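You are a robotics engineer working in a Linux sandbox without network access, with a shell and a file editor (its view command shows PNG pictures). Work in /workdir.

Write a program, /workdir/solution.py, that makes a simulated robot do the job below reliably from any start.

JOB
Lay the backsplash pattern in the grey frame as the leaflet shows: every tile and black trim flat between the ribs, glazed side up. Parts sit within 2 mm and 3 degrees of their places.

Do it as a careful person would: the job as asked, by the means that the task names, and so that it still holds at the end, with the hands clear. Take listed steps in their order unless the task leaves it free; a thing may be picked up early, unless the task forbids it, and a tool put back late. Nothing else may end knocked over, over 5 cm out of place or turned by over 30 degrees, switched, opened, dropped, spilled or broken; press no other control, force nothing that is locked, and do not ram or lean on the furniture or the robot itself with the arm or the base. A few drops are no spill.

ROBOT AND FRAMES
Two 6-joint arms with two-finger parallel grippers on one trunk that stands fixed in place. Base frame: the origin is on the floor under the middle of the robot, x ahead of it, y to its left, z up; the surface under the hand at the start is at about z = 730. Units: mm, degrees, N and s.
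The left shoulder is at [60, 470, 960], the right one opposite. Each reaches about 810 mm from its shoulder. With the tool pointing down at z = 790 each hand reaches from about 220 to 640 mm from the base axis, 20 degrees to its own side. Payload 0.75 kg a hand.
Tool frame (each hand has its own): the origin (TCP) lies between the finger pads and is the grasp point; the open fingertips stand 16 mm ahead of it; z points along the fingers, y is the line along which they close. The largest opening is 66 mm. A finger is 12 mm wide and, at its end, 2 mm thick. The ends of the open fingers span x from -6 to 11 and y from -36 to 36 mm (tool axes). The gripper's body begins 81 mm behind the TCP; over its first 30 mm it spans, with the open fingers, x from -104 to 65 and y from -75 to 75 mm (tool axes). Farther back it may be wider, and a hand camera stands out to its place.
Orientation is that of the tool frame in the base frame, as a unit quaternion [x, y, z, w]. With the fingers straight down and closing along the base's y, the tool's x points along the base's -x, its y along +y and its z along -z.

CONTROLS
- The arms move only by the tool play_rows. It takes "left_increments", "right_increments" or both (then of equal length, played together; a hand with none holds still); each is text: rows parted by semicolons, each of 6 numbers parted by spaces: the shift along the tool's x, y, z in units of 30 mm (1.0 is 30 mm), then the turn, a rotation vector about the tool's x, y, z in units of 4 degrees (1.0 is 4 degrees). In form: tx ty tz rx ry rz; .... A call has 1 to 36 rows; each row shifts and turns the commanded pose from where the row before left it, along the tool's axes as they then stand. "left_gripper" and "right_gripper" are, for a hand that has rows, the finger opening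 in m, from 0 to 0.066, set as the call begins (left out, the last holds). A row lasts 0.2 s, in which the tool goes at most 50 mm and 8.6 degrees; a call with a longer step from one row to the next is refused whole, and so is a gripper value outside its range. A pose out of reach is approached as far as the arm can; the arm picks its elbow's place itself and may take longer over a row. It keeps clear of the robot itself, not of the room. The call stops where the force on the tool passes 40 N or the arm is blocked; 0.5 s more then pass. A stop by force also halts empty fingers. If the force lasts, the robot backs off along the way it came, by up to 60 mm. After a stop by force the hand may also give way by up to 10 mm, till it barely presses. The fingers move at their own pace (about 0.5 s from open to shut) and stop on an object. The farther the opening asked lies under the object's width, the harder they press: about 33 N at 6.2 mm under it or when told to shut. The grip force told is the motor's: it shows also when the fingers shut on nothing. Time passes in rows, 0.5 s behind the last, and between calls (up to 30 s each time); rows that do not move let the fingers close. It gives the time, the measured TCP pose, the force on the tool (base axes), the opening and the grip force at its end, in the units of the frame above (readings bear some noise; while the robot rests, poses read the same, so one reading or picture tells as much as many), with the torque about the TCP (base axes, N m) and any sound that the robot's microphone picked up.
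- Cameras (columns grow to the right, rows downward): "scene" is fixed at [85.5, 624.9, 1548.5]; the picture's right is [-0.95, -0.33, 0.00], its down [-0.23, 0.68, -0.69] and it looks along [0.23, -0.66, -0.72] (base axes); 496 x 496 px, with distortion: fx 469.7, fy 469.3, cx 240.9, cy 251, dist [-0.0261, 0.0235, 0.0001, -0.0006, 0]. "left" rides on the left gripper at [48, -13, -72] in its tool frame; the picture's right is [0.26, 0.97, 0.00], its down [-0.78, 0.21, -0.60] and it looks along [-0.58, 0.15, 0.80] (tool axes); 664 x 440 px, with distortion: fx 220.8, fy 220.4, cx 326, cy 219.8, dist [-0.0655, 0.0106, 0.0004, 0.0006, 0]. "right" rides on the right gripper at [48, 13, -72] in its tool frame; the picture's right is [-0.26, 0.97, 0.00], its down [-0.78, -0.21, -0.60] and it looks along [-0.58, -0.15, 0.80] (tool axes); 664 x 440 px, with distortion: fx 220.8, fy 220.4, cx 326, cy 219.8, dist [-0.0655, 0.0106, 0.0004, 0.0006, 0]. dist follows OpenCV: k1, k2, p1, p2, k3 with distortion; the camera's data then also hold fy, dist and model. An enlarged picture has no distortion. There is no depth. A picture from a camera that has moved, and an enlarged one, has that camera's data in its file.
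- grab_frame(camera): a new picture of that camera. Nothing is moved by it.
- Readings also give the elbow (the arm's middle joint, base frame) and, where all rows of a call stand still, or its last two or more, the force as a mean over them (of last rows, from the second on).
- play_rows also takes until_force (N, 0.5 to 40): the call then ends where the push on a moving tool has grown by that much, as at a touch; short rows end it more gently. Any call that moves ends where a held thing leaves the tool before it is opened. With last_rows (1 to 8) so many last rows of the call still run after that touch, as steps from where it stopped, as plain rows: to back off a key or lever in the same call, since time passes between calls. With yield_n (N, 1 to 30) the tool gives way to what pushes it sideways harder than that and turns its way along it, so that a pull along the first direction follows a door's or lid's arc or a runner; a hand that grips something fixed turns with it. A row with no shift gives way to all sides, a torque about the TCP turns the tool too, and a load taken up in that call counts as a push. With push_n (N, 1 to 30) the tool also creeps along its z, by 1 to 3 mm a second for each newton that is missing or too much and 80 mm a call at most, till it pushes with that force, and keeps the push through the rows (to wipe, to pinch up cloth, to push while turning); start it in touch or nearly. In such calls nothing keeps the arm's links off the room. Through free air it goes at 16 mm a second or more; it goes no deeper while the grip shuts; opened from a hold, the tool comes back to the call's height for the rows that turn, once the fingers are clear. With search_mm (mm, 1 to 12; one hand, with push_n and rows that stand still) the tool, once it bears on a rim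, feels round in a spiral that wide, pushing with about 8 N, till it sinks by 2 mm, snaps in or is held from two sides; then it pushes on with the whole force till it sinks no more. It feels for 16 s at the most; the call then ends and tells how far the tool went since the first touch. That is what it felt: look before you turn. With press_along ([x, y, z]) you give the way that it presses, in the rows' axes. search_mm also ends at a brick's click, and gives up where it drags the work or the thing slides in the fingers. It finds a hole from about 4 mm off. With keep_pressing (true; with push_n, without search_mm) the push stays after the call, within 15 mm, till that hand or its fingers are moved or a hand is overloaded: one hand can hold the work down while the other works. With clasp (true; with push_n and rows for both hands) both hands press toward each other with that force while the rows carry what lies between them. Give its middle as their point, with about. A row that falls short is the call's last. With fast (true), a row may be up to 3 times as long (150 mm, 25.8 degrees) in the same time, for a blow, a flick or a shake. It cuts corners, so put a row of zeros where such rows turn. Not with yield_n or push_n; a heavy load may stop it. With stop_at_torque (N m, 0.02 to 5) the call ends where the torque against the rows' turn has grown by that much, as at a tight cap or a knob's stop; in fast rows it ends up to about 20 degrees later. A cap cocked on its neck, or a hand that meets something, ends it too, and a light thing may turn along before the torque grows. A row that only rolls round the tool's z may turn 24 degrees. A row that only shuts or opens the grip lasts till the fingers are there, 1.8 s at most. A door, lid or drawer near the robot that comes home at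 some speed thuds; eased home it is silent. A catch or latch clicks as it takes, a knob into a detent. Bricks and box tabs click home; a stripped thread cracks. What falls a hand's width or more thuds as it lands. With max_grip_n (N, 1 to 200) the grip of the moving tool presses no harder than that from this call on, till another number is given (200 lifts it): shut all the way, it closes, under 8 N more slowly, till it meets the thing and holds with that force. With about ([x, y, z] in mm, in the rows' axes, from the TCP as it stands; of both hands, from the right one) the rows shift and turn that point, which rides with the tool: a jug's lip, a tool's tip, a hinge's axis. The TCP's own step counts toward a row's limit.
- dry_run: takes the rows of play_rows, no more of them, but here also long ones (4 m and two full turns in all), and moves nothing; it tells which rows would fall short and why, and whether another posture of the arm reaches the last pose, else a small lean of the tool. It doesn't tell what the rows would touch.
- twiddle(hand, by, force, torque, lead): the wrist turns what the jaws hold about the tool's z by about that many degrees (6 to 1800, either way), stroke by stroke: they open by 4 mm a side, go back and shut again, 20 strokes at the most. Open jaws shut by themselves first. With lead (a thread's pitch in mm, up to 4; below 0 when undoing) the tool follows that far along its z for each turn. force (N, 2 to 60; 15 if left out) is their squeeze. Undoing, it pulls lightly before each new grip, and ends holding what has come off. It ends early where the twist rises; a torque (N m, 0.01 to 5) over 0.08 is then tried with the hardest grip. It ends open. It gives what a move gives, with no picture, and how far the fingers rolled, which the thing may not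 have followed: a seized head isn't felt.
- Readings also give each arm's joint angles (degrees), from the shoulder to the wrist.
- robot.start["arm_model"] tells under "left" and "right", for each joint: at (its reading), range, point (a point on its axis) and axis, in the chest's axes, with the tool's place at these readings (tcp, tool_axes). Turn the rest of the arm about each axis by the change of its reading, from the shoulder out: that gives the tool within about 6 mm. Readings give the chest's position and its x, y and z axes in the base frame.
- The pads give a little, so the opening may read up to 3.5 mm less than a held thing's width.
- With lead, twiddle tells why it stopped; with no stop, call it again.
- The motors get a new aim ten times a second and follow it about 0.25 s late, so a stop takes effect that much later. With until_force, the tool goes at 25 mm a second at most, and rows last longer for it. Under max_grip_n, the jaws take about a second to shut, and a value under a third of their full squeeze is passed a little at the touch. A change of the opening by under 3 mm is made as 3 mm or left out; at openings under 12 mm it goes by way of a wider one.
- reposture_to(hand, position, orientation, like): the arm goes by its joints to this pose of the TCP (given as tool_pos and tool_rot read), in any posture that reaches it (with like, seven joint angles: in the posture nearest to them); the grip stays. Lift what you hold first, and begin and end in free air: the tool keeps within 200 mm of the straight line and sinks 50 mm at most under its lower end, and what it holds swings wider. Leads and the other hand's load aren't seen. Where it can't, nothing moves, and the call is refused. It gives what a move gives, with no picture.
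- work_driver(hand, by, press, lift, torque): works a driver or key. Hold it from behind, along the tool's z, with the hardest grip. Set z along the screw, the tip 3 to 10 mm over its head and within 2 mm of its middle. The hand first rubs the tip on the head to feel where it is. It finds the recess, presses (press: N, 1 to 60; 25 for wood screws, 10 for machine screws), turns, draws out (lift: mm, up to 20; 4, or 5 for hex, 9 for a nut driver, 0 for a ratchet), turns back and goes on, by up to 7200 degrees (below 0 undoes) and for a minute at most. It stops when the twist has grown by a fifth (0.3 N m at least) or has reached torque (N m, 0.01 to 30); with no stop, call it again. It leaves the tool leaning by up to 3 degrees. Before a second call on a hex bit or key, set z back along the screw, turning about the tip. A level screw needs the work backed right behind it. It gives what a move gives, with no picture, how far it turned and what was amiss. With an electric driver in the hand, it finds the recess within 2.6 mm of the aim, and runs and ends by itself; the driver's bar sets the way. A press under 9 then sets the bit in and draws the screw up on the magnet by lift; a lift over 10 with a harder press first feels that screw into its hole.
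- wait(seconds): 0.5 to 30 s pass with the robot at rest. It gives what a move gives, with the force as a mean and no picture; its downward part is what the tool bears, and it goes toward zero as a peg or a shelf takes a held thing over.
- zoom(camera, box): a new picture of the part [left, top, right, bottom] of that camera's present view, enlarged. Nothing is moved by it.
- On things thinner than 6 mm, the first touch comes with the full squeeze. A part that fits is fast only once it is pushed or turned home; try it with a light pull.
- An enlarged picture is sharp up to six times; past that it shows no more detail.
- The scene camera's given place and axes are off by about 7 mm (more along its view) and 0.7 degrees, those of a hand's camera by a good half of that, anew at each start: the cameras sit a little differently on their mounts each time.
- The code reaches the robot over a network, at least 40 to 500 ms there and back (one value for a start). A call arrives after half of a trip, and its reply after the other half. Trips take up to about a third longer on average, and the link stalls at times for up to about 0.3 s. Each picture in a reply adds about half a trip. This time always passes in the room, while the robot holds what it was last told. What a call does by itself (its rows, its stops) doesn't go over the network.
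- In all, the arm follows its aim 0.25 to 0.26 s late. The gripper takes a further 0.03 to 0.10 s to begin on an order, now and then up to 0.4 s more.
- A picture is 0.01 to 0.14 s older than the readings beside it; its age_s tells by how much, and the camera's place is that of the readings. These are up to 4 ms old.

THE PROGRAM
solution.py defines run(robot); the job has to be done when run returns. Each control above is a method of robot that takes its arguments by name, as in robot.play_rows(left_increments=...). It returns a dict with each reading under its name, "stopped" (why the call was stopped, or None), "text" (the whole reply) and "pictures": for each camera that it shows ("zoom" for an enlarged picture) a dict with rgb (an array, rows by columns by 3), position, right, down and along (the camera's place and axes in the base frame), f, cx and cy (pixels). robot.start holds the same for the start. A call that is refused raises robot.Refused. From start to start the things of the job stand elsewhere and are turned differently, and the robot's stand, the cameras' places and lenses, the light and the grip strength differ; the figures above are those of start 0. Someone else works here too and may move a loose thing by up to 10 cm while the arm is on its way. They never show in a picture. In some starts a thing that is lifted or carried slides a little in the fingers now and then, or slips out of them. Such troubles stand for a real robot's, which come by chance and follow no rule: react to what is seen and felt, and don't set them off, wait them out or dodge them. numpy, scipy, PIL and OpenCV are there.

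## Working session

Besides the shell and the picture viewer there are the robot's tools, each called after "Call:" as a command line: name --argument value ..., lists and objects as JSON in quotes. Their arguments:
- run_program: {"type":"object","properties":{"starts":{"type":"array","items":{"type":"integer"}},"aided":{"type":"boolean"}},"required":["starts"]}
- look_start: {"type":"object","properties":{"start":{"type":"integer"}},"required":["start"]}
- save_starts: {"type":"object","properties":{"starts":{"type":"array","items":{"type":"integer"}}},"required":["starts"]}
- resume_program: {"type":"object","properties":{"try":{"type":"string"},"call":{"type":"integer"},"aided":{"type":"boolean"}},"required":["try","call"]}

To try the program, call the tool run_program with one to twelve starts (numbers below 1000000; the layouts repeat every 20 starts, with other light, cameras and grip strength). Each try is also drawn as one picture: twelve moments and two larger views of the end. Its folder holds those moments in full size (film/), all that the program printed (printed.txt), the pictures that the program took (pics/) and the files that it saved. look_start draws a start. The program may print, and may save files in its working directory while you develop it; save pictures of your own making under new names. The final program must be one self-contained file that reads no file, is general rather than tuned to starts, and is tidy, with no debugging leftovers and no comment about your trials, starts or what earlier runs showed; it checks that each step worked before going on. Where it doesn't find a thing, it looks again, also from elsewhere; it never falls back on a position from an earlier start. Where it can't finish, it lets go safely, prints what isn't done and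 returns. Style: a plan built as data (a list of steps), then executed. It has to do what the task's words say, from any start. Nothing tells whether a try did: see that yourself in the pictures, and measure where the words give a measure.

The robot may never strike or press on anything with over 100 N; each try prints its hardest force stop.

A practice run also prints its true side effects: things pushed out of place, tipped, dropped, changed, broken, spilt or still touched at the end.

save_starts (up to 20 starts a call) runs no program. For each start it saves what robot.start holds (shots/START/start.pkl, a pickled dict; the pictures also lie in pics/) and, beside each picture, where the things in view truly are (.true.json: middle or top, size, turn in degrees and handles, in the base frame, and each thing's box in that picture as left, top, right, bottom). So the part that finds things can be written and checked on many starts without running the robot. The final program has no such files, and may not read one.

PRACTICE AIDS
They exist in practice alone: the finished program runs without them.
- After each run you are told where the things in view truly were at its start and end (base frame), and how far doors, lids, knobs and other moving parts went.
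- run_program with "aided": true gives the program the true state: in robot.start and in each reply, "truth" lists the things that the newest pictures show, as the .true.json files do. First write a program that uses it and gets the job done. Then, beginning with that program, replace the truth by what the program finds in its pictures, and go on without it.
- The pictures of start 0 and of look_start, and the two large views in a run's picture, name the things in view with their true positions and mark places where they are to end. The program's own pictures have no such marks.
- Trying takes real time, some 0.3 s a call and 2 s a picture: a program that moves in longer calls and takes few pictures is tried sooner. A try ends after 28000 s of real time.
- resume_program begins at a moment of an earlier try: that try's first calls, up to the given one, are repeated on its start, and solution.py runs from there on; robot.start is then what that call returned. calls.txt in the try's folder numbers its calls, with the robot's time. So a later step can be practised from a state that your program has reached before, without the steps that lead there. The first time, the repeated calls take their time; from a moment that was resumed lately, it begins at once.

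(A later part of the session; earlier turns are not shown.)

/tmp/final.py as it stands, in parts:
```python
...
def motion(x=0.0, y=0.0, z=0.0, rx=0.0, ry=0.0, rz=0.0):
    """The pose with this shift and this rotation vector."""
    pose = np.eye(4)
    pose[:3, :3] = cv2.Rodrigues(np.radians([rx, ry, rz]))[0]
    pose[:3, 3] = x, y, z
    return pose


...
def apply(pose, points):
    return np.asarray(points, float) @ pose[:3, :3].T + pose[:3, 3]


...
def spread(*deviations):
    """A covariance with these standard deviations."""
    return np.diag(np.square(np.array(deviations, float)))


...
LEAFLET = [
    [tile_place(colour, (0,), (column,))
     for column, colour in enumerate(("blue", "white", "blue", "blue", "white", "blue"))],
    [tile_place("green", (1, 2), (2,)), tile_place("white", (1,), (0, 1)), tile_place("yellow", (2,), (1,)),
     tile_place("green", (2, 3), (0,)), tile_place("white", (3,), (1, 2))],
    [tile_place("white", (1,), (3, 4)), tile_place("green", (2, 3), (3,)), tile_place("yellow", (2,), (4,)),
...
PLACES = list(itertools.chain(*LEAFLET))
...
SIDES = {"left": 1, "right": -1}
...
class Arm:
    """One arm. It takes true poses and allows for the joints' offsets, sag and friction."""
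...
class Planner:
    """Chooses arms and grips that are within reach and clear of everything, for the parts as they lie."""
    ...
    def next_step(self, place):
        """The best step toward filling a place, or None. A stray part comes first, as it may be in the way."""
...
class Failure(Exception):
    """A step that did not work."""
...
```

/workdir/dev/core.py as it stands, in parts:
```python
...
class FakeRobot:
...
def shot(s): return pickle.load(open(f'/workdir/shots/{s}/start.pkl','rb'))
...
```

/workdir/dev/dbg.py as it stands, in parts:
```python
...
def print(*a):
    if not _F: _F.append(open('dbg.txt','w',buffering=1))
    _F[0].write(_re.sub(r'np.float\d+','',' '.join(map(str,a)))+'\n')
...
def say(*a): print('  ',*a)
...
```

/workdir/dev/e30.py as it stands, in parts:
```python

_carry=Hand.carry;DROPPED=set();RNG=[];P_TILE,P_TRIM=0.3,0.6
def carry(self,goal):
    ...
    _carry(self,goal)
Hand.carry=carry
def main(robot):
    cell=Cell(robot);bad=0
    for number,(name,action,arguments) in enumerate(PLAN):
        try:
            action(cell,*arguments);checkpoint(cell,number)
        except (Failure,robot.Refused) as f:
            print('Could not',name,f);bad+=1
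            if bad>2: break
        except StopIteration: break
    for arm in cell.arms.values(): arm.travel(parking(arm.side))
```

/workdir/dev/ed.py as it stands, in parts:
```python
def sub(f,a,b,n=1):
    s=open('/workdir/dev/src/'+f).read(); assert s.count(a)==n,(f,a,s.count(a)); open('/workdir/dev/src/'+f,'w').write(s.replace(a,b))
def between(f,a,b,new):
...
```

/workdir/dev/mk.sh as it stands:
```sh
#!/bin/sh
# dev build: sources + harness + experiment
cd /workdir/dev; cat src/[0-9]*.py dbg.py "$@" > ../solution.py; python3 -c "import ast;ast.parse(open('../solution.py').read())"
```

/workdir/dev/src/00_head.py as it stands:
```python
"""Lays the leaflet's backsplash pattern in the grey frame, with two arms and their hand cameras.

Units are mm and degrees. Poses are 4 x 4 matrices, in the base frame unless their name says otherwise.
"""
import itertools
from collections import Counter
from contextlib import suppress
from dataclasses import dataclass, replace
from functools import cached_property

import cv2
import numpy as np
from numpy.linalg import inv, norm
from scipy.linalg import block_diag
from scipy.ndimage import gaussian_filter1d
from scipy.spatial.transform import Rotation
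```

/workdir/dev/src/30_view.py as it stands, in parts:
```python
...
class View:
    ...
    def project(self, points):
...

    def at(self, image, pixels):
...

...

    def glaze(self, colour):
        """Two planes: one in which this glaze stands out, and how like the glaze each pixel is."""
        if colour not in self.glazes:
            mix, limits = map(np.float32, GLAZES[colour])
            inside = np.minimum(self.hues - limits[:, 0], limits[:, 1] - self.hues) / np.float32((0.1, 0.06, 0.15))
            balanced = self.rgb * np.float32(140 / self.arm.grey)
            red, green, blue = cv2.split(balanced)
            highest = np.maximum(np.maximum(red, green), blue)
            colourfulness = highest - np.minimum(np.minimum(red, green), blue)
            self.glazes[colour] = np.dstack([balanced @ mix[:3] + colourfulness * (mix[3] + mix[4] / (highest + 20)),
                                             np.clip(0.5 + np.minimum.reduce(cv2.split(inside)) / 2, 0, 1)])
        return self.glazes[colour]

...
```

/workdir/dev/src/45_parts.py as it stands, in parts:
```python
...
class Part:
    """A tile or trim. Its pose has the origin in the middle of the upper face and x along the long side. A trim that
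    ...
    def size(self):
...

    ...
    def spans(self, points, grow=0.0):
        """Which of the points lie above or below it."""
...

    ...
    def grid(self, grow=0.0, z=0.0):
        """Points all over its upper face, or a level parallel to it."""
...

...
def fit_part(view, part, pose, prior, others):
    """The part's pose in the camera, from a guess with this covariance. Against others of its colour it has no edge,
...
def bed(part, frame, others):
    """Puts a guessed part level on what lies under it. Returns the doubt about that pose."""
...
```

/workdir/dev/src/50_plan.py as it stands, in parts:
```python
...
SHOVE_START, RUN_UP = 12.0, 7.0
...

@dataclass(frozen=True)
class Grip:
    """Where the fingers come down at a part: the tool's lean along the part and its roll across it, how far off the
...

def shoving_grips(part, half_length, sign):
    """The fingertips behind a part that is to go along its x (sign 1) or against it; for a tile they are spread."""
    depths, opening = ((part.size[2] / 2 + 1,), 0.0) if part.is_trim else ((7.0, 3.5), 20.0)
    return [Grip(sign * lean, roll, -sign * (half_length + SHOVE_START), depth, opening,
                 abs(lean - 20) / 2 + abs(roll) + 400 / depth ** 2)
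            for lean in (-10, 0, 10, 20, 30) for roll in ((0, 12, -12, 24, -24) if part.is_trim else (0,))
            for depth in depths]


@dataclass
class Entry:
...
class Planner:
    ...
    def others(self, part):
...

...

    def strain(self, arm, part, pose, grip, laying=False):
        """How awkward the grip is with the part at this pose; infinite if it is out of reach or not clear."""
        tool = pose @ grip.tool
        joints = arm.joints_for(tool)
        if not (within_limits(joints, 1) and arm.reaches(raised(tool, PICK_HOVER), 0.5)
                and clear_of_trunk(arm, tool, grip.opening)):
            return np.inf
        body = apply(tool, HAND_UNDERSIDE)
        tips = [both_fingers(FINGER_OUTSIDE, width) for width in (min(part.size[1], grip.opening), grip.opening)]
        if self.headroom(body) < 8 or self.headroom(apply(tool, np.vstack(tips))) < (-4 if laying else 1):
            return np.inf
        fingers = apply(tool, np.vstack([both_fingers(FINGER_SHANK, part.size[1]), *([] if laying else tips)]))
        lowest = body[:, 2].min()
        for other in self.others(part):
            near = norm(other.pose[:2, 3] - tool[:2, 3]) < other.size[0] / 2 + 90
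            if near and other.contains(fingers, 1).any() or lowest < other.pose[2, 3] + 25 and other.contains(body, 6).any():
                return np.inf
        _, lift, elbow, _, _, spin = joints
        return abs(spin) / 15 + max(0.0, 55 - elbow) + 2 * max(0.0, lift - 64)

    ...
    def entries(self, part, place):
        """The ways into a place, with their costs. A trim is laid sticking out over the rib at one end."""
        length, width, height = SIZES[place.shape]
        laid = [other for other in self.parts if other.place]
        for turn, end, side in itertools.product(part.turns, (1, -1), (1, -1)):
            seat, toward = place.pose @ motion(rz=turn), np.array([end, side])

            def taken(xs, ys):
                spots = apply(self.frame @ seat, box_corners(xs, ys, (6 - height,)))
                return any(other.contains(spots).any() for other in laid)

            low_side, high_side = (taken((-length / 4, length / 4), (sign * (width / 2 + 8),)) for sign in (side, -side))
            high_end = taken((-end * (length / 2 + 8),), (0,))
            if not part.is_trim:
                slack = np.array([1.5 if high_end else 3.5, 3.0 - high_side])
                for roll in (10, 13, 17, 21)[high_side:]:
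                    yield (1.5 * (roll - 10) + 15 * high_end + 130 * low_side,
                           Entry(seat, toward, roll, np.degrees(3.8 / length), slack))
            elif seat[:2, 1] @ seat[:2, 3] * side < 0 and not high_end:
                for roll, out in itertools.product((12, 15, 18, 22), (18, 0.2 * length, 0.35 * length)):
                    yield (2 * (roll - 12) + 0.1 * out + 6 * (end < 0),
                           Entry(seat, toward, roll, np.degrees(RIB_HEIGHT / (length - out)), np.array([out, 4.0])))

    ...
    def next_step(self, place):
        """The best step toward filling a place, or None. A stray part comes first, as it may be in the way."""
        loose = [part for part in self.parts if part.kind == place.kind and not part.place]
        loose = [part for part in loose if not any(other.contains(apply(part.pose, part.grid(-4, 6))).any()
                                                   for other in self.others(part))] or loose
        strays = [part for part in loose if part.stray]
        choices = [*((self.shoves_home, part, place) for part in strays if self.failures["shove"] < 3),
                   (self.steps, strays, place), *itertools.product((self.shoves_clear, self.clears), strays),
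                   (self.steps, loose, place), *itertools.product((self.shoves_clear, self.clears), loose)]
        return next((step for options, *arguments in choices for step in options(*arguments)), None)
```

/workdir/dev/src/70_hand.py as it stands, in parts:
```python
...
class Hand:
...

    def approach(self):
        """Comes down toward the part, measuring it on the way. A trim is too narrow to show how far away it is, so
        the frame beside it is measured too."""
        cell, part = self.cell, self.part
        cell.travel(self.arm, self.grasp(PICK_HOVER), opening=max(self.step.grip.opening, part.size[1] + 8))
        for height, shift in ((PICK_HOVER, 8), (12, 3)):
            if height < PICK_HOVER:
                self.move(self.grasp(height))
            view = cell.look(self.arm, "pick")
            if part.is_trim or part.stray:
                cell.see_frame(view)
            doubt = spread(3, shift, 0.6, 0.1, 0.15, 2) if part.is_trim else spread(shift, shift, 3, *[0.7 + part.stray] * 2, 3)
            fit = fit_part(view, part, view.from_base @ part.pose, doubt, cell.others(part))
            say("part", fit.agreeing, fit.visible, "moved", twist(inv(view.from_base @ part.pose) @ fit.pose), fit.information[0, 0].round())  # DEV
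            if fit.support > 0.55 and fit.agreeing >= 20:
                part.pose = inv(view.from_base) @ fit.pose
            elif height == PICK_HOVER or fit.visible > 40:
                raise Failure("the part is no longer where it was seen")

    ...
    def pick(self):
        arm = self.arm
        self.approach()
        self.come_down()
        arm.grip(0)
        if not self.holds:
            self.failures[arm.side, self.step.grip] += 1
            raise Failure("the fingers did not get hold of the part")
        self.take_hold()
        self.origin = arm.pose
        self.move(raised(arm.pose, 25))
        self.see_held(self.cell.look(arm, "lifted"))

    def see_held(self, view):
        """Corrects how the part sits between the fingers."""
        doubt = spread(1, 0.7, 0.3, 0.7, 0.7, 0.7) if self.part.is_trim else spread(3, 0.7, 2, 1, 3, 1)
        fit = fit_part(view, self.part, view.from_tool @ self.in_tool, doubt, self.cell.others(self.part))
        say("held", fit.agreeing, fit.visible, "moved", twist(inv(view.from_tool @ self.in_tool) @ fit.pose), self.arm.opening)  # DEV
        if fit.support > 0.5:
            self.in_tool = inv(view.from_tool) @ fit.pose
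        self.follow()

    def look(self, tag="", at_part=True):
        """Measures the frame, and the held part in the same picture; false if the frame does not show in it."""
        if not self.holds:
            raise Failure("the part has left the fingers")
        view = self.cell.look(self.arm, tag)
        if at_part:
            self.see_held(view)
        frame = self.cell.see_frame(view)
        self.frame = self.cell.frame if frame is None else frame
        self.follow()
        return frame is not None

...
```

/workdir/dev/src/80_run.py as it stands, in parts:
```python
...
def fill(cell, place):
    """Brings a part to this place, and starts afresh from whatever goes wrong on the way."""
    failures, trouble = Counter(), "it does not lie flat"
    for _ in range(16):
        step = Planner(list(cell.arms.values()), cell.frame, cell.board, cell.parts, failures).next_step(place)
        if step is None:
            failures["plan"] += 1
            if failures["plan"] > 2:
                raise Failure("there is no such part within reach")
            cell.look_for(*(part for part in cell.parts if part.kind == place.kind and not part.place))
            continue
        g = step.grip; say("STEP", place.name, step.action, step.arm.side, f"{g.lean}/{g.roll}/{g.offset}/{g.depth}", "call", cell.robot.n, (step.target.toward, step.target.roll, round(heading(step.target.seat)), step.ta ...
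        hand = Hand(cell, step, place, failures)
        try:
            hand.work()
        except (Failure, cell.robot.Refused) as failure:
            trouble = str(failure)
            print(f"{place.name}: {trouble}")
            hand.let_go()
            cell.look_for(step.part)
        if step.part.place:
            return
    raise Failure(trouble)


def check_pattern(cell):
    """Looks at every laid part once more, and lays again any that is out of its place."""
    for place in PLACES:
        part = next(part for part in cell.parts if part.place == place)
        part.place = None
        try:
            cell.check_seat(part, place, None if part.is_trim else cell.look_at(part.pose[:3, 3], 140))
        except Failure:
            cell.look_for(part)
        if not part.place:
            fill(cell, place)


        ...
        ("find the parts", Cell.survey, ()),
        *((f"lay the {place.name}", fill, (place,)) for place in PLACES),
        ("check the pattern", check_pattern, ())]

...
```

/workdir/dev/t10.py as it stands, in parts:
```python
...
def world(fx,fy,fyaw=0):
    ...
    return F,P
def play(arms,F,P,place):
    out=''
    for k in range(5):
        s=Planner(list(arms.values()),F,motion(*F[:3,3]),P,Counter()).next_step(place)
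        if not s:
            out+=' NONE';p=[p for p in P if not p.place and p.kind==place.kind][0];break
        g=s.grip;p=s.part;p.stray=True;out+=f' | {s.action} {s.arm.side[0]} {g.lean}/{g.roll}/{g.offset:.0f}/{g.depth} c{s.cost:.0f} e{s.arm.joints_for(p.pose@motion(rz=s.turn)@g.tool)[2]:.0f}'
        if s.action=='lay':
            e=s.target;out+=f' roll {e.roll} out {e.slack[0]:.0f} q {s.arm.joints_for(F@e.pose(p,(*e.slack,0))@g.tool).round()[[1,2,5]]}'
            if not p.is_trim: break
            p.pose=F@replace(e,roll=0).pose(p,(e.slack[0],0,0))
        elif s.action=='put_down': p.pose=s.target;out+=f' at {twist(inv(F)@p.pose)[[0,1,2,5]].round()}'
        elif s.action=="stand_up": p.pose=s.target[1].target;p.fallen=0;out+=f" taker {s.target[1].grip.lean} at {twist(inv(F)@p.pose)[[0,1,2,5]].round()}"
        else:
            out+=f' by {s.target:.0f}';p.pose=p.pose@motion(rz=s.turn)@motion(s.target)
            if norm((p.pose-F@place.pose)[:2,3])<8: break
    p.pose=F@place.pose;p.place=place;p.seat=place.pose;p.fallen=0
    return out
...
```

```bash
cd /workdir/dev; cat > /tmp/e.py <<'EOF'
import sys; sys.path.insert(0,'/workdir/dev')
from ed import *
sub('00_head.py','from dataclasses','from copy import copy\nfrom dataclasses')
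sub('30_view.py','''    def glaze(self, colour):
''','''    def brightened(self, points):
        """This view, made so much lighter that white glaze at these points counts as white even in the shade."""
        view, lightness = copy(self), np.median(self.at(self.hues, self.project(points))[:, 2])
        view.hues, view.glazes = self.hues + np.float32((0, 0, np.clip(0.33 - lightness, 0, 0.6))), {}
        return view

    def glaze(self, colour):
''')
sub('70_hand.py','''    def approach(self):
''','''    def fit(self, view, pose, doubt):
        """The pose in the camera of the part, which lies in the hand's shadow."""
        if self.part.colour == "white":
            view = view.brightened(apply(pose, self.part.grid(-8)))
        return fit_part(view, self.part, pose, doubt, self.cell.others(self.part))

    def approach(self):
''')
sub('70_hand.py','''            doubt = spread(3, shift, 0.6, 0.1, 0.15, 2) if part.is_trim else spread(shift, shift, 3, *[0.7 + part.stray] * 2, 3)
            fit = fit_part(view, part, view.from_base @ part.pose, doubt, cell.others(part))
''','''            tip = 0.7 + part.stray
            doubt = spread(3, shift, 0.6, 0.1, 0.15, 2) if part.is_trim else spread(shift, shift, 3, tip, tip, 3)
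            fit = self.fit(view, view.from_base @ part.pose, doubt)
''')
sub('70_hand.py','''        self.see_held(self.cell.look(arm, "lifted"))
''','''        self.see_held(self.cell.look(arm, "lifted"), spread(2, 0.7, 1.2, 1, 1.2, 1))
''')
between('70_hand.py','    def see_held(self, view):','        say("held"','''    def see_held(self, view, doubt):
        """Corrects how the part sits between the fingers. A tile has slid farther than the doubt allows only if that
        fits the picture clearly better."""
        pose = view.from_tool @ self.in_tool
        fit = self.fit(view, pose, spread(1, 0.7, 0.3, 0.7, 0.7, 0.7) if self.part.is_trim else doubt)
        if fit.support < 0.88 and not self.part.is_trim:
            slid = self.fit(view, pose, spread(2, 0.7, 4, 1, 4, 1))
            fit = slid if slid.agreeing > fit.agreeing + 0.12 * slid.visible else fit
''')
sub('70_hand.py','''            self.see_held(view)
''','''            self.see_held(view, spread(0.5, 0.4, 0.5, 0.4, 0.8, 0.4))
''')
# shoves
between('50_plan.py','def shoving_grips(','@dataclass\nclass Entry','''def shoving_grips(part, half_length, sign):
    """The fingertips behind a part that is to go along its x (sign 1) or against it. Behind a tile they are spread,
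    unless the hand is rolled. A hand that leans over the part starts farther off."""
    depths = (part.size[2] / 2 + 1,) if part.is_trim else (7.0, 3.5)
    return [Grip(sign * lean, roll, -sign * (half_length + SHOVE_START + max(0, -10 - lean) * depth / 25), depth,
                 0.0 if roll or part.is_trim else 20.0, abs(lean - 20) / 2 + abs(roll) + 400 / depth ** 2)
            for lean in (-30, -20, -10, 0, 10, 20, 30, 38) for roll in (0, 12, -12, 24, -24) for depth in depths]


''')
# occupied place
sub('50_plan.py','''        laid = [other for other in self.parts if other.place]
        for turn, end, side in itertools.product(part.turns, (1, -1), (1, -1)):
''','''        laid = [other for other in self.parts if other.place]
        if any(self.covers(other, place) for other in self.others(part)):
            return
        for turn, end, side in itertools.product(part.turns, (1, -1), (1, -1)):
''')
sub('50_plan.py','''    def strain(self,''','''    def covers(self, part, place):
        """Whether a loose part lies over this place."""
        spots = Part(place.colour, place.shape, None).grid(-2)
        return not part.place and part.spans(apply(self.frame @ place.pose, spots)).any()

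    def strain(self,''')
sub('50_plan.py','''        loose = [part for part in loose if not any(other''','''        loose = [part for part in loose if self.covers(part, place)] or loose
        loose = [part for part in loose if not any(other''')
# order in the far row
sub('80_run.py','''def check_pattern(cell):''','''def fill_outward(cell, places):
    """Fills a row from the robot's midline outward, so that the places hardest to reach have no neighbours yet."""
    for place in sorted(places, key=lambda place: abs((cell.frame @ place.pose)[1, 3])):
        fill(cell, place)


def check_pattern(cell):''')
sub('80_run.py','''        *((f"lay the {place.name}", fill, (place,)) for place in PLACES),
''','''        ("lay the far row of tiles", fill_outward, (LEAFLET[0],)),
        *((f"lay the {place.name}", fill, (place,)) for place in itertools.chain(*LEAFLET[1:])),
''')
sub('80_run.py','''                raise Failure("there is no such part within reach")''','''                raise Failure(f"no part for the {place.name} is within reach")''')
EOF
python3 /tmp/e.py
cat > t12.py <<'EOF'
from t10 import *
def order(F): return sorted(LEAFLET[0],key=lambda p:abs((F@p.pose)[1,3]))+PLACES[6:]
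if __name__=='__main__':
  arms={h:Arm(FakeRobot(shot(0)),h) for h in SIDES}
  for fx,fy,*fa in eval(sys.argv[1]):
    F,P=world(fx,fy,*fa);print('==',fx,fy);T=time.time()
    for place in order(F)[:int(sys.argv[2])]:
        t=time.time();out=play(arms,F,P,place);print(f'{place.name[-15:]:10s} {time.time()-t:4.1f}s',out)
EOF
sed -i "s/out+=f' roll {e.roll} out/out+=f' dir {np.int8(e.direction)} yaw {heading(e.seat):.0f} roll {e.roll} out/" t10.py; python3 t12.py "[(555,90),(555,40)]" 20
```

```text
== 555 90
row 1, column 5  2.4s  | put_down r 22/0/0/8.0 c164 e99 at [-36. -96.  17.  45.] | lay l 38/0/0/5.0 c87 e69 dir [-1  1] yaw 0 roll 21 out 4 q [ 65.  47. -75.]
row 1, column 6  0.2s  | lay r 31/0/0/5.0 c84 e75 dir [-1 -1] yaw 0 roll 21 out 4 q [64. 45. 57.]
row 1, column 4  1.6s  | put_down r 22/0/0/8.0 c143 e123 at [-36. -96.  17.  45.] | lay l 31/0/0/5.0 c63 e60 dir [-1  1] yaw 0 roll 13 out 4 q [ 62.  49. -57.]
row 1, column 3  1.5s  | put_down r 22/0/0/8.0 c134 e134 at [-36. -96.  17.  45.] | lay l 27/0/0/5.0 c53 e53 dir [-1  1] yaw 0 roll 13 out 4 q [ 56.  59. -48.]
row 1, column 2  1.3s  | put_down r 27/0/0/8.0 c126 e82 at [-48. -60.  17.  45.] | lay l 16/0/0/5.0 c44 e51 dir [-1  1] yaw 0 roll 13 out 4 q [ 56.  56. -29.]
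row 1, column 1  1.4s  | put_down r 27/0/0/8.0 c129 e111 at [-48. -60.  17.  45.] | lay l 16/0/0/5.0 c43 e51 dir [-1  1] yaw 0 roll 13 out 4 q [ 51.  66. -22.]
row 2, column 3  0.1s  | lay l 8/0/0/5.0 c35 e59 dir [1 1] yaw 0 roll 10 out 4 q [ 58.  50. -33.]
row 2, column 1  0.1s  | lay l 0/0/0/5.0 c28 e90 dir [-1 -1] yaw -90 roll 13 out 4 q [53. 59. 53.]
row 3, column 2  1.3s  | put_down r 22/0/-12/8.0 c129 e121 at [-48. -60.  17.  45.] | lay l 16/0/0/5.0 c44 e51 dir [1 1] yaw 0 roll 13 out 4 q [ 43.  79. -28.]
row 3, column 1  0.1s  | lay l 0/0/0/5.0 c26 e96 dir [1 1] yaw 0 roll 13 out 4 q [ 43.  79. -16.]
row 4, column 2  0.1s  | lay l 0/0/0/5.0 c27 e95 dir [-1  1] yaw -90 roll 13 out 4 q [42. 81. 43.]
row 2, column 4  0.1s  | lay l 16/0/0/5.0 c63 e78 dir [-1  1] yaw -90 roll 21 out 4 q [60. 49. 54.]
row 3, column 4  0.1s  | lay l 31/0/0/5.0 c61 e93 dir [ 1 -1] yaw 0 roll 13 out 4 q [ 58.  54. -63.]
row 3, column 5  0.1s  | lay r 27/0/0/5.0 c73 e94 dir [-1  1] yaw 90 roll 21 out 4 q [ 58.  52. -51.]
row 2, column 6  1.0s  | put_down l 8/0/-25/8.0 c185 e136 at [-60. -48.  24. -90.] | lay r 38/0/0/5.0 c78 e46 dir [ 1 -1] yaw 0 roll 13 out 4 q [54. 64. 76.]
row 4, column 5  0.1s  | lay l 16/0/0/5.0 c46 e131 dir [-1  1] yaw -90 roll 13 out 4 q [55. 57. 46.]
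far trim    0.5s  | lay l 0/0/-30/6.5 c62 e83 dir [-1 -1] yaw -90 roll 22 out 112 q [58. 50. 58.] | shove l -20/-12/172/11.0 c35 e57 by -115
left trim   1.1s  | put_down r 35/0/-25/11.0 c129 e92 at [-72. -24.  32.  90.] | lay l 0/0/-30/6.5 c28 e52 dir [ 1 -1] yaw 0 roll 12 out 18 q [ 48.  68. -35.] | shove l 20/0/-106/11.0 c10 e113 by 22
right trim  0.4s  | lay r 16/0/-30/6.5 c54 e67 dir [1 1] yaw 0 roll 12 out 66 q [58. 50. 56.] | shove r 20/0/-106/11.0 c12 e85 by 70
near trim   0.3s  | lay l 0/0/0/6.5 c24 e86 dir [ 1 -1] yaw -90 roll 12 out 18 q [57. 50. 51.] | shove l -20/0/172/11.0 c15 e107 by -22
== 555 40
row 1, column 4  1.7s  | put_down r 16/0/-12/8.0 c160 e128 at [-48. -60.  17.  45.] | lay l 38/0/0/5.0 c89 e68 dir [-1  1] yaw 0 roll 21 out 4 q [ 65.  46. -74.]
row 1, column 5  0.2s  | lay r 31/0/0/5.0 c83 e90 dir [-1 -1] yaw 0 roll 21 out 4 q [64. 46. 56.]
row 1, column 3  1.7s  | put_down r 16/0/-12/8.0 c133 e113 at [-48. -60.  17.  45.] | lay l 31/0/0/5.0 c63 e59 dir [-1  1] yaw 0 roll 13 out 4 q [ 62.  48. -57.]
row 1, column 6  0.2s  | lay r 27/0/0/5.0 c63 e78 dir [-1 -1] yaw 0 roll 13 out 4 q [61. 49. 50.]
row 1, column 2  1.3s  | put_down r 16/0/-12/8.0 c123 e101 at [-48. -60.  17.  45.] | lay l 27/0/0/5.0 c54 e52 dir [-1  1] yaw 0 roll 13 out 4 q [ 56.  58. -48.]
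row 1, column 1  1.3s  | put_down r 16/0/-12/8.0 c130 e137 at [-48. -60.  17.  45.] | lay l 27/0/0/5.0 c53 e52 dir [1 1] yaw 0 roll 13 out 4 q [ 54.  60. -32.]
row 2, column 3  0.1s  | lay l 22/0/0/5.0 c46 e73 dir [1 1] yaw 0 roll 10 out 4 q [ 56.  55. -47.]
row 2, column 1  0.1s  | lay l 0/0/0/5.0 c37 e84 dir [-1 -1] yaw -90 roll 17 out 4 q [57. 51. 47.]
row 3, column 2  1.3s  | put_down r 38/0/-12/8.0 c142 e106 at [-24.  24.  24.  45.] | lay l 16/0/0/5.0 c41 e53 dir [1 1] yaw 0 roll 13 out 4 q [ 48.  69. -35.]
row 3, column 1  0.1s  | lay l 0/0/0/5.0 c26 e96 dir [1 1] yaw 0 roll 13 out 4 q [ 47.  71. -22.]
row 4, column 2  0.1s  | lay l 0/0/0/5.0 c27 e92 dir [-1  1] yaw -90 roll 13 out 4 q [49. 68. 40.]
row 2, column 4  0.1s  | lay l 31/0/0/5.0 c82 e94 dir [-1  1] yaw -90 roll 21 out 4 q [63. 46. 71.]
row 3, column 4  1.2s  | put_down l 16/0/-25/8.0 c147 e139 at [-72. -60.  17. -75.] | lay r 31/0/0/5.0 c65 e52 dir [ 1 -1] yaw 0 roll 13 out 4 q [57. 56. 70.]
row 3, column 5  0.1s  | lay r 22/0/0/5.0 c53 e96 dir [ 1 -1] yaw 0 roll 13 out 4 q [56. 54. 48.]
row 2, column 6  0.6s  | put_down l 16/0/-25/8.0 c152 e82 at [-72. -48.  24. -75.] | lay r 22/0/0/5.0 c67 e39 dir [ 1 -1] yaw 0 roll 13 out 4 q [52. 64. 44.]
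row 4, column 5  0.1s  | lay l 22/0/0/5.0 c65 e129 dir [-1  1] yaw -90 roll 13 out 4 q [62. 44. 47.]
far trim    0.4s  | lay l 8/0/-30/6.5 c76 e79 dir [-1 -1] yaw -90 roll 22 out 112 q [61. 44. 62.] | shove l -20/-24/172/11.0 c39 e72 by -115
left trim   1.1s  | put_down r 35/0/-25/11.0 c130 e101 at [-72.  24.  32.  90.] | lay l 0/0/-30/6.5 c29 e51 dir [ 1 -1] yaw 0 roll 12 out 18 q [ 54.  56. -38.] | shove l 20/0/-106/11.0 c11 e105 by 22
right trim  0.3s  | lay r 0/0/-30/6.5 c38 e59 dir [1 1] yaw 0 roll 12 out 66 q [58. 48. 46.] | shove r 20/0/-106/11.0 c12 e97 by 70
near trim   0.3s  | lay l 0/0/0/6.5 c29 e72 dir [ 1 -1] yaw -90 roll 12 out 112 q [50. 63. 55.] | shove l 20/0/-172/11.0 c15 e109 by 115
```

```bash
cd /workdir/dev; cat > q65.py <<'EOF'
from t12 import *
arms={h:Arm(FakeRobot(shot(0)),h) for h in SIDES}
rng=np.random.default_rng(int(sys.argv[1]))
for fx,fy in eval(sys.argv[2]):
    F,P=world(fx,fy);print('==',fx,fy)
    for place in order(F)[:16]:
        p=[p for p in P if not p.place and p.kind==place.kind][0];res=[]
        for way in (0,90,180,270):
            d=motion(rz=way)[:3,0];ax=np.cross((0,0,1),d)
            p.pose=F@motion(*5*d+(0,0,2.6))@motion(place.x,place.y,12)@motion(0,0,0,*(-6*ax))@motion(rz=place.yaw);p.stray=True
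            s=Planner(list(arms.values()),F,motion(*F[:3,3]),P,Counter()).next_step(place)
            res.append(s and (s.action[:3]+('' if s.part is p else '!')))
        for k in range(int(sys.argv[3])):
            off=np.r_[rng.uniform(-50,5),rng.uniform(-35,35)];p.pose=F@motion(place.x+off[0],place.y+off[1],12,rz=place.yaw+rng.normal()*15);bed(p,F,[q for q in P if q is not p]);seq=''
            for it in range(4):
                s=Planner(list(arms.values()),F,motion(*F[:3,3]),P,Counter()).next_step(place)
                if not s or s.part is not p: seq+=f'NONE{off.round()}' if not s else '!';break
                seq+=s.action[0]
                if s.action=='lay': break
                if s.action=='put_down': p.pose=s.target
                if s.action=='shove':
                    p.pose=p.pose@motion(rz=s.turn)@motion(s.target);bed(p,F,[q for q in P if q is not p])
                    if norm((p.pose-F@place.pose)[:2,3])<6: break
            res.append(seq)
        print(place.name[-15:],*res)
        p.pose=F@place.pose;p.place=place;p.seat=place.pose
EOF
(timeout 550 python3 q65.py 0 "[(555,90)]" 6 > /tmp/o1 &  timeout 550 python3 q65.py 1 "[(555,40)]" 6 > /tmp/o2; wait); cat /tmp/o1 /tmp/o2
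```

```text
== 555 90
row 1, column 5 None sho sho None NONE[-15. -16.] l pl NONE[ 1. 22.] NONE[ -3. -33.] l
row 1, column 6 None None sho sho pl pl NONE[-16.  -8.] NONE[ 4. 13.] NONE[-12.  -8.] NONE[-10.   2.]
row 1, column 4 sho sho sho put l l pl l l l
row 1, column 3 sho sho sho sho l l l l l l
row 1, column 2 sho sho sho sho l l l l l l
row 1, column 1 sho sho sho sho l l l l l l
row 2, column 3 sho sho sho sho l l l l s l
row 2, column 1 sho sho sho sho l l l l l l
row 3, column 2 sho sho sho sho l l l l l l
row 3, column 1 sho sho sho sho l l l l l l
row 4, column 2 sho sho sho sho l l l l s l
row 2, column 4 sho sho sho sho l pl NONE[  3. -30.] pl l l
row 3, column 4 sho sho sho sho l l l pl l l
row 3, column 5 sho sho sho sho l l l l l s
row 2, column 6 sho sho sho sho l pl l l l pl
row 4, column 5 sho sho sho sho l l l l l l
== 555 40
row 1, column 4 None None sho None NONE[-22.  32.] NONE[  2. -13.] NONE[-4. -6.] l l NONE[-25. -26.]
row 1, column 5 None None sho sho l l NONE[ 3. 16.] l NONE[-44.   9.] NONE[-16.  29.]
row 1, column 3 None sho sho put pl l l l pl l
row 1, column 6 sho sho sho sho l s l l l l
row 1, column 2 sho sho sho sho l l l l l l
row 1, column 1 sho sho sho sho l l l l l l
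row 2, column 3 sho sho sho sho l l l l l l
row 2, column 1 sho sho sho sho l l l l l l
row 3, column 2 sho sho sho sho l l l l l l
row 3, column 1 sho sho sho sho l l l l l l
row 4, column 2 sho sho sho sho l l l l pl l
row 2, column 4 sho sho sho sho pl l l l l l
row 3, column 4 sho sho sho sho l l pl l pl l
row 3, column 5 sho sho sho sho l l l l l l
row 2, column 6 sho sho sho sho l l l l l l
row 4, column 5 sho sho sho sho l l l l l l
```

```bash
cd /workdir/dev; sed -i 's/if bad>2: break/break/' e30.py; ./mk.sh
```

```text
(no output)
```

Call:
run_program --starts '[104,107,117,124,133,147,157,119]' --aided true

```text
start 104: the program ran to its end; ended at 1189 s after 771 calls; force stops 0; side effects: none; picture: runs/027_start104/film.png
truly, at the start (base frame, mm): setting frame middle [555.0, 90.0, 750.0], turned -90.0 degrees; long tile middle [505.0, 329.0, 748.0], turned 3.0 degrees; long tile middle [505.0, 495.0, 748.0], turned -2.0 degrees; long tile middle [635.0, 408.0, 748.0], turned -167.0 degrees; long tile middle [387.0, 329.0, 748.0], turned 2.0 degrees; square tile middle [551.0, -255.0, 748.0], turned -5.0 degrees; long tile middle [505.0, 412.0, 748.0], turned 3.0 degrees; long tile middle [623.0, 329.0, 748.0], turned -2.0 degrees; long tile middle [387.0, 412.0, 748.0], turned 0.0 degrees; long tile middle [623.0, 495.0, 748.0], turned 2.0 degrees; square tile middle [465.0, -315.0, 748.0], turned -93.0 degrees; square tile middle [393.0, -247.0, 748.0], turned 46.0 degrees; square tile middle [539.0, -323.0, 748.0], turned -6.0 degrees; square tile middle [625.0, -235.0, 748.0], turned -90.0 degrees; square tile middle [385.0, -315.0, 748.0], turned -88.0 degrees; square tile middle [625.0, -315.0, 748.0], turned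 -93.0 degrees
truly, at the end (base frame, mm): setting frame middle [555.0, 90.0, 750.0], turned -90.0 degrees; long tile middle [579.0, 186.0, 760.0], turned -90.0 degrees; long tile middle [555.0, -30.0, 760.0], turned 180.0 degrees; long tile middle [507.0, 66.0, 760.0], turned -180.0 degrees; long tile middle [483.0, -6.0, 760.0], turned -90.0 degrees; square tile middle [531.0, 18.0, 760.0], turned 90.0 degrees; long tile middle [483.0, 138.0, 760.0], turned -90.0 degrees; long tile middle [554.0, 114.0, 760.0], turned 0.0 degrees; long tile middle [507.0, 210.0, 760.0], turned 0.0 degrees; long tile middle [578.0, 42.0, 760.0], turned -90.0 degrees; square tile middle [531.0, 162.0, 760.0], turned 0.0 degrees; square tile middle [626.0, 66.0, 760.0], turned 90.0 degrees; square tile middle [627.0, 17.0, 760.0], turned 90.0 degrees; square tile middle [627.0, -30.0, 760.0], turned -91.0 degrees; square tile middle [626.0, 114.0, 760.0], turned 0.0 degrees; square tile middle [626.0, 162.0, 760.0], turned 0.0 degrees
calls 771 s 1502

start 107: the program ran to its end; ended at 1084 s after 785 calls; force stops 0; side effects: none; picture: runs/027_start107/film.png
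truly, at the start (base frame, mm): setting frame middle [555.0, 90.0, 750.0], turned -90.0 degrees; long tile middle [505.0, 329.0, 748.0], turned 3.0 degrees; long tile middle [505.0, 495.0, 748.0], turned -2.0 degrees; long tile middle [623.0, 412.0, 748.0], turned 0.0 degrees; long tile middle [387.0, 329.0, 748.0], turned 2.0 degrees; square tile middle [545.0, -235.0, 748.0], turned -93.0 degrees; long tile middle [505.0, 412.0, 748.0], turned 3.0 degrees; long tile middle [623.0, 329.0, 748.0], turned -2.0 degrees; long tile middle [387.0, 412.0, 748.0], turned 0.0 degrees; long tile middle [623.0, 495.0, 748.0], turned 2.0 degrees; square tile middle [465.0, -315.0, 748.0], turned -93.0 degrees; square tile middle [370.0, -230.0, 748.0], turned -27.0 degrees; square tile middle [545.0, -315.0, 748.0], turned -92.0 degrees; square tile middle [625.0, -235.0, 748.0], turned -90.0 degrees; square tile middle [385.0, -315.0, 748.0], turned -88.0 degrees; square tile middle [625.0, -315.0, 748.0], turned -93.0 degrees
truly, at the end (base frame, mm): setting frame middle [555.0, 90.0, 750.0], turned -90.0 degrees; long tile middle [578.0, 186.0, 760.0], turned -90.0 degrees; long tile middle [555.0, -30.0, 760.0], turned 180.0 degrees; long tile middle [507.0, 66.0, 760.0], turned 0.0 degrees; long tile middle [483.0, -6.0, 760.0], turned -90.0 degrees; square tile middle [531.0, 18.0, 760.0], turned 0.0 degrees; long tile middle [483.0, 138.0, 760.0], turned -90.0 degrees; long tile middle [554.0, 114.0, 760.0], turned 0.0 degrees; long tile middle [507.0, 210.0, 760.0], turned 0.0 degrees; long tile middle [579.0, 42.0, 760.0], turned -90.0 degrees; square tile middle [531.0, 162.0, 760.0], turned 0.0 degrees; square tile middle [626.0, 66.0, 760.0], turned 0.0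 degrees; square tile middle [627.0, 18.0, 760.0], turned 0.0 degrees; square tile middle [627.0, -30.0, 760.0], turned -90.0 degrees; square tile middle [626.0, 114.0, 760.0], turned 0.0 degrees; square tile middle [626.0, 162.0, 760.0], turned 0.0 degrees
calls 785 s 1389

start 117: the program ran to its end; ended at 1398 s after 845 calls; force stops 0; side effects: none; picture: runs/027_start117/film.png
truly, at the start (base frame, mm): setting frame middle [555.0, 40.0, 750.0], turned -90.0 degrees; long tile middle [505.0, 279.0, 748.0], turned 3.0 degrees; long tile middle [505.0, 445.0, 748.0], turned -2.0 degrees; long tile middle [623.0, 362.0, 748.0], turned 0.0 degrees; long tile middle [387.0, 279.0, 748.0], turned 2.0 degrees; square tile middle [564.0, -278.0, 748.0], turned -171.0 degrees; long tile middle [505.0, 362.0, 748.0], turned 3.0 degrees; long tile middle [623.0, 279.0, 748.0], turned -2.0 degrees; long tile middle [387.0, 362.0, 748.0], turned 0.0 degrees; long tile middle [623.0, 445.0, 748.0], turned 2.0 degrees; square tile middle [468.0, -375.0, 748.0], turned -43.0 degrees; square tile middle [367.0, -294.0, 748.0], turned 127.0 degrees; square tile middle [545.0, -365.0, 748.0], turned -92.0 degrees; square tile middle [645.0, -278.0, 748.0], turned -98.0 degrees; square tile middle [385.0, -365.0, 748.0], turned -88.0 degrees; square tile middle [625.0, -365.0, 748.0], turned -93.0 degrees
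truly, at the end (base frame, mm): setting frame middle [555.0, 40.0, 750.0], turned -90.0 degrees; long tile middle [579.0, 136.0, 760.0], turned -90.0 degrees; long tile middle [507.0, 160.0, 760.0], turned 0.0 degrees; long tile middle [555.0, -80.0, 760.0], turned 180.0 degrees; long tile middle [483.0, -56.0, 760.0], turned -90.0 degrees; square tile middle [532.0, -32.0, 760.0], turned 180.0 degrees; long tile middle [483.0, 88.0, 760.0], turned -90.0 degrees; long tile middle [556.0, 64.0, 760.0], turned 0.0 degrees; long tile middle [508.0, 16.0, 760.0], turned 180.0 degrees; long tile middle [579.0, -8.0, 760.0], turned -90.0 degrees; square tile middle [531.0, 112.0, 760.0], turned 90.0 degrees; square tile middle [627.0, 64.0, 760.0], turned -180.0 degrees; square tile middle [627.0, 112.0, 760.0], turned 0.0 degrees; square tile middle [627.0, -80.0, 760.0], turned -91.0 degrees; square tile middle [627.0, 160.0, 760.0], turned -90.0 degrees; square tile middle [627.0, -32.0, 760.0], turned -90.0 degrees
calls 845 s 1664

start 124: the program ran to its end; ended at 1258 s after 956 calls; force stops 0; side effects: none; picture: runs/027_start124/film.png
truly, at the start (base frame, mm): setting frame middle [555.0, 90.0, 750.0], turned -90.0 degrees; long tile middle [505.0, 329.0, 748.0], turned 3.0 degrees; long tile middle [505.0, 495.0, 748.0], turned -2.0 degrees; long tile middle [635.0, 408.0, 748.0], turned -167.0 degrees; long tile middle [387.0, 329.0, 748.0], turned 2.0 degrees; square tile middle [551.0, -255.0, 748.0], turned -5.0 degrees; long tile middle [505.0, 412.0, 748.0], turned 3.0 degrees; long tile middle [623.0, 329.0, 748.0], turned -2.0 degrees; long tile middle [387.0, 412.0, 748.0], turned 0.0 degrees; long tile middle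 [623.0, 495.0, 748.0], turned 2.0 degrees; square tile middle [465.0, -315.0, 748.0], turned -93.0 degrees; square tile middle [393.0, -247.0, 748.0], turned 46.0 degrees; square tile middle [539.0, -323.0, 748.0], turned -6.0 degrees; square tile middle [625.0, -235.0, 748.0], turned -90.0 degrees; square tile middle [385.0, -315.0, 748.0], turned -88.0 degrees; square tile middle [625.0, -315.0, 748.0], turned -93.0 degrees
truly, at the end (base frame, mm): setting frame middle [555.0, 90.0, 750.0], turned -90.0 degrees; long tile middle [579.0, 186.0, 760.0], turned -90.0 degrees; long tile middle [555.0, -30.0, 760.0], turned 180.0 degrees; long tile middle [507.0, 66.0, 760.0], turned 180.0 degrees; long tile middle [483.0, -5.0, 760.0], turned -90.0 degrees; square tile middle [532.0, 18.0, 760.0], turned 90.0 degrees; long tile middle [483.0, 138.0, 760.0], turned -90.0 degrees; long tile middle [555.0, 114.0, 760.0], turned 0.0 degrees; long tile middle [507.0, 210.0, 760.0], turned 0.0 degrees; long tile middle [579.0, 42.0, 760.0], turned -90.0 degrees; square tile middle [532.0, 162.0, 760.0], turned 0.0 degrees; square tile middle [627.0, 66.0, 760.0], turned 90.0 degrees; square tile middle [627.0, 18.0, 760.0], turned 90.0 degrees; square tile middle [627.0, -30.0, 760.0], turned -90.0 degrees; square tile middle [627.0, 114.0, 760.0], turned 0.0 degrees; square tile middle [627.0, 162.0, 760.0], turned 0.0 degrees
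calls 956 s 1596

start 133: the program ran to its end; ended at 1047 s after 689 calls; force stops 0; side effects: none; picture: runs/027_start133/film.png
truly, at the start (base frame, mm): setting frame middle [555.0, 40.0, 750.0], turned -90.0 degrees; long tile middle [505.0, 279.0, 748.0], turned 3.0 degrees; long tile middle [505.0, 445.0, 748.0], turned -2.0 degrees; long tile middle [623.0, 362.0, 748.0], turned 0.0 degrees; long tile middle [387.0, 279.0, 748.0], turned 2.0 degrees; square tile middle [545.0, -285.0, 748.0], turned -93.0 degrees; long tile middle [505.0, 362.0, 748.0], turned 3.0 degrees; long tile middle [623.0, 279.0, 748.0], turned -2.0 degrees; long tile middle [387.0, 362.0, 748.0], turned 0.0 degrees; long tile middle [605.0, 452.0, 748.0], turned -71.0 degrees; square tile middle [464.0, -378.0, 748.0], turned -155.0 degrees; square tile middle [385.0, -285.0, 748.0], turned -87.0 degrees; square tile middle [545.0, -365.0, 748.0], turned -92.0 degrees; square tile middle [625.0, -285.0, 748.0], turned -90.0 degrees; square tile middle [385.0, -365.0, 748.0], turned -88.0 degrees; square tile middle [614.0, -383.0, 748.0], turned -72.0 degrees
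truly, at the end (base frame, mm): setting frame middle [554.0, 39.0, 750.0], turned -90.0 degrees; long tile middle [505.0, 279.0, 748.0], turned 3.0 degrees; long tile middle [505.0, 445.0, 748.0], turned -2.0 degrees; long tile middle [623.0, 362.0, 748.0], turned 0.0 degrees; long tile middle [387.0, 279.0, 748.0], turned 2.0 degrees; square tile middle [545.0, -285.0, 748.0], turned -93.0 degrees; long tile middle [505.0, 362.0, 748.0], turned 3.0 degrees; long tile middle [623.0, 279.0, 748.0], turned -2.0 degrees; long tile middle [387.0, 362.0, 748.0], turned 0.0 degrees; long tile middle [605.0, 452.0, 748.0], turned -71.0 degrees; square tile middle [464.0, -378.0, 748.0], turned -155.0 degrees; square tile middle [626.0, 15.0, 760.0], turned -1.0 degrees; square tile middle [627.0, 112.0, 760.0], turned 0.0 degrees; square tile middle [625.0, -285.0, 748.0], turned -90.0 degrees; square tile middle [626.0, 64.0, 760.0], turned 0.0 degrees; square tile middle [626.0, -33.0, 760.0], turned -90.0 degrees
calls 689 s 1043

start 147: the program ran to its end; ended at 1175 s after 850 calls; force stops 0; side effects: none; picture: runs/027_start147/film.png
truly, at the start (base frame, mm): setting frame middle [555.0, 90.0, 750.0], turned -90.0 degrees; long tile middle [505.0, 329.0, 748.0], turned 3.0 degrees; long tile middle [505.0, 495.0, 748.0], turned -2.0 degrees; long tile middle [623.0, 412.0, 748.0], turned 0.0 degrees; long tile middle [387.0, 329.0, 748.0], turned 2.0 degrees; square tile middle [545.0, -235.0, 748.0], turned -93.0 degrees; long tile middle [505.0, 412.0, 748.0], turned 3.0 degrees; long tile middle [623.0, 329.0, 748.0], turned -2.0 degrees; long tile middle [387.0, 412.0, 748.0], turned 0.0 degrees; long tile middle [623.0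, 495.0, 748.0], turned 2.0 degrees; square tile middle [465.0, -315.0, 748.0], turned -93.0 degrees; square tile middle [370.0, -230.0, 748.0], turned -27.0 degrees; square tile middle [545.0, -315.0, 748.0], turned -92.0 degrees; square tile middle [625.0, -235.0, 748.0], turned -90.0 degrees; square tile middle [385.0, -315.0, 748.0], turned -88.0 degrees; square tile middle [625.0, -315.0, 748.0], turned -93.0 degrees
truly, at the end (base frame, mm): setting frame middle [555.0, 90.0, 750.0], turned -90.0 degrees; long tile middle [579.0, 186.0, 760.0], turned -91.0 degrees; long tile middle [555.0, -31.0, 760.0], turned 180.0 degrees; long tile middle [507.0, 66.0, 760.0], turned 0.0 degrees; long tile middle [482.0, -6.0, 760.0], turned -90.0 degrees; square tile middle [530.0, 18.0, 760.0], turned 0.0 degrees; long tile middle [483.0, 138.0, 760.0], turned -90.0 degrees; long tile middle [554.0, 114.0, 760.0], turned 0.0 degrees; long tile middle [507.0, 210.0, 760.0], turned 0.0 degrees; long tile middle [578.0, 41.0, 760.0], turned -90.0 degrees; square tile middle [531.0, 162.0, 760.0], turned 0.0 degrees; square tile middle [626.0, 65.0, 760.0], turned 0.0 degrees; square tile middle [626.0, 17.0, 760.0], turned 0.0 degrees; square tile middle [626.0, -30.0, 760.0], turned -90.0 degrees; square tile middle [626.0, 114.0, 760.0], turned 0.0 degrees; square tile middle [626.0, 162.0, 760.0], turned 0.0 degrees
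calls 850 s 1475

start 157: the program ran to its end; ended at 1277 s after 766 calls; force stops 0; side effects: none; picture: runs/027_start157/film.png
truly, at the start (base frame, mm): setting frame middle [555.0, 40.0, 750.0], turned -90.0 degrees; long tile middle [505.0, 279.0, 748.0], turned 3.0 degrees; long tile middle [505.0, 445.0, 748.0], turned -2.0 degrees; long tile middle [623.0, 362.0, 748.0], turned 0.0 degrees; long tile middle [387.0, 279.0, 748.0], turned 2.0 degrees; square tile middle [564.0, -278.0, 748.0], turned -171.0 degrees; long tile middle [505.0, 362.0, 748.0], turned 3.0 degrees; long tile middle [623.0, 279.0, 748.0], turned -2.0 degrees; long tile middle [387.0, 362.0, 748.0], turned 0.0 degrees; long tile middle [623.0, 445.0, 748.0], turned 2.0 degrees; square tile middle [468.0, -375.0, 748.0], turned -43.0 degrees; square tile middle [367.0, -294.0, 748.0], turned 128.0 degrees; square tile middle [545.0, -365.0, 748.0], turned -92.0 degrees; square tile middle [645.0, -278.0, 748.0], turned -98.0 degrees; square tile middle [385.0, -365.0, 748.0], turned -88.0 degrees; square tile middle [625.0, -365.0, 748.0], turned -93.0 degrees
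truly, at the end (base frame, mm): setting frame middle [555.0, 40.0, 750.0], turned -90.0 degrees; long tile middle [579.0, 136.0, 760.0], turned -90.0 degrees; long tile middle [507.0, 160.0, 760.0], turned 0.0 degrees; long tile middle [507.0, 16.0, 760.0], turned 0.0 degrees; long tile middle [483.0, -56.0, 760.0], turned -90.0 degrees; square tile middle [531.0, -32.0, 760.0], turned -180.0 degrees; long tile middle [483.0, 88.0, 760.0], turned -89.0 degrees; long tile middle [554.0, 64.0, 760.0], turned 0.0 degrees; long tile middle [555.0, -80.0, 760.0], turned 180.0 degrees; long tile middle [579.0, -8.0, 760.0], turned -90.0 degrees; square tile middle [531.0, 112.0, 760.0], turned 90.0 degrees; square tile middle [627.0, 64.0, 760.0], turned 180.0 degrees; square tile middle [627.0, 112.0, 760.0], turned 0.0 degrees; square tile middle [627.0, -80.0, 760.0], turned -91.0 degrees; square tile middle [626.0, 160.0, 760.0], turned -90.0 degrees; square tile middle [627.0, -32.0, 760.0], turned -89.0 degrees
calls 766 s 1514

start 119: the program ran to its end; ended at 1319 s after 861 calls; force stops 0; side effects: none; picture: runs/027_start119/film.png
truly, at the start (base frame, mm): setting frame middle [505.0, -10.0, 750.0], turned -90.0 degrees; long tile middle [455.0, 229.0, 748.0], turned 3.0 degrees; long tile middle [455.0, 395.0, 748.0], turned -2.0 degrees; long tile middle [573.0, 312.0, 748.0], turned 0.0 degrees; long tile middle [337.0, 229.0, 748.0], turned 2.0 degrees; square tile middle [498.0, -327.0, 748.0], turned 67.0 degrees; long tile middle [455.0, 312.0, 748.0], turned 3.0 degrees; long tile middle [573.0, 229.0, 748.0], turned -2.0 degrees; long tile middle [337.0, 312.0, 748.0], turned 0.0 degrees; long tile middle [573.0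, 410.0, 748.0], turned 82.0 degrees; square tile middle [415.0, -415.0, 748.0], turned -93.0 degrees; square tile middle [350.0, -322.0, 748.0], turned 70.0 degrees; square tile middle [495.0, -415.0, 748.0], turned -92.0 degrees; square tile middle [575.0, -335.0, 748.0], turned -90.0 degrees; square tile middle [335.0, -415.0, 748.0], turned -88.0 degrees; square tile middle [575.0, -415.0, 748.0], turned -93.0 degrees
truly, at the end (base frame, mm): setting frame middle [530.0, 7.0, 750.0], turned -90.0 degrees; long tile middle [554.0, 103.0, 760.0], turned -90.0 degrees; long tile middle [482.0, -17.0, 760.0], turned 180.0 degrees; long tile middle [482.0, 127.0, 760.0], turned 0.0 degrees; long tile middle [554.0, -41.0, 760.0], turned -90.0 degrees; square tile middle [506.0, 79.0, 760.0], turned 180.0 degrees; long tile middle [458.0, 56.0, 760.0], turned -90.0 degrees; long tile middle [530.0, 31.0, 760.0], turned 0.0 degrees; long tile middle [529.0, -113.0, 760.0], turned 180.0 degrees; long tile middle [457.0, -88.0, 760.0], turned -90.0 degrees; square tile middle [505.0, -65.0, 760.0], turned 0.0 degrees; square tile middle [602.0, 127.0, 760.0], turned 180.0 degrees; square tile middle [601.0, 79.0, 760.0], turned 0.0 degrees; square tile middle [601.0, -17.0, 760.0], turned -90.0 degrees; square tile middle [601.0, -113.0, 760.0], turned -90.0 degrees; square tile middle [601.0, -66.0, 760.0], turned -90.0 degrees
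calls 861 s 1610
```

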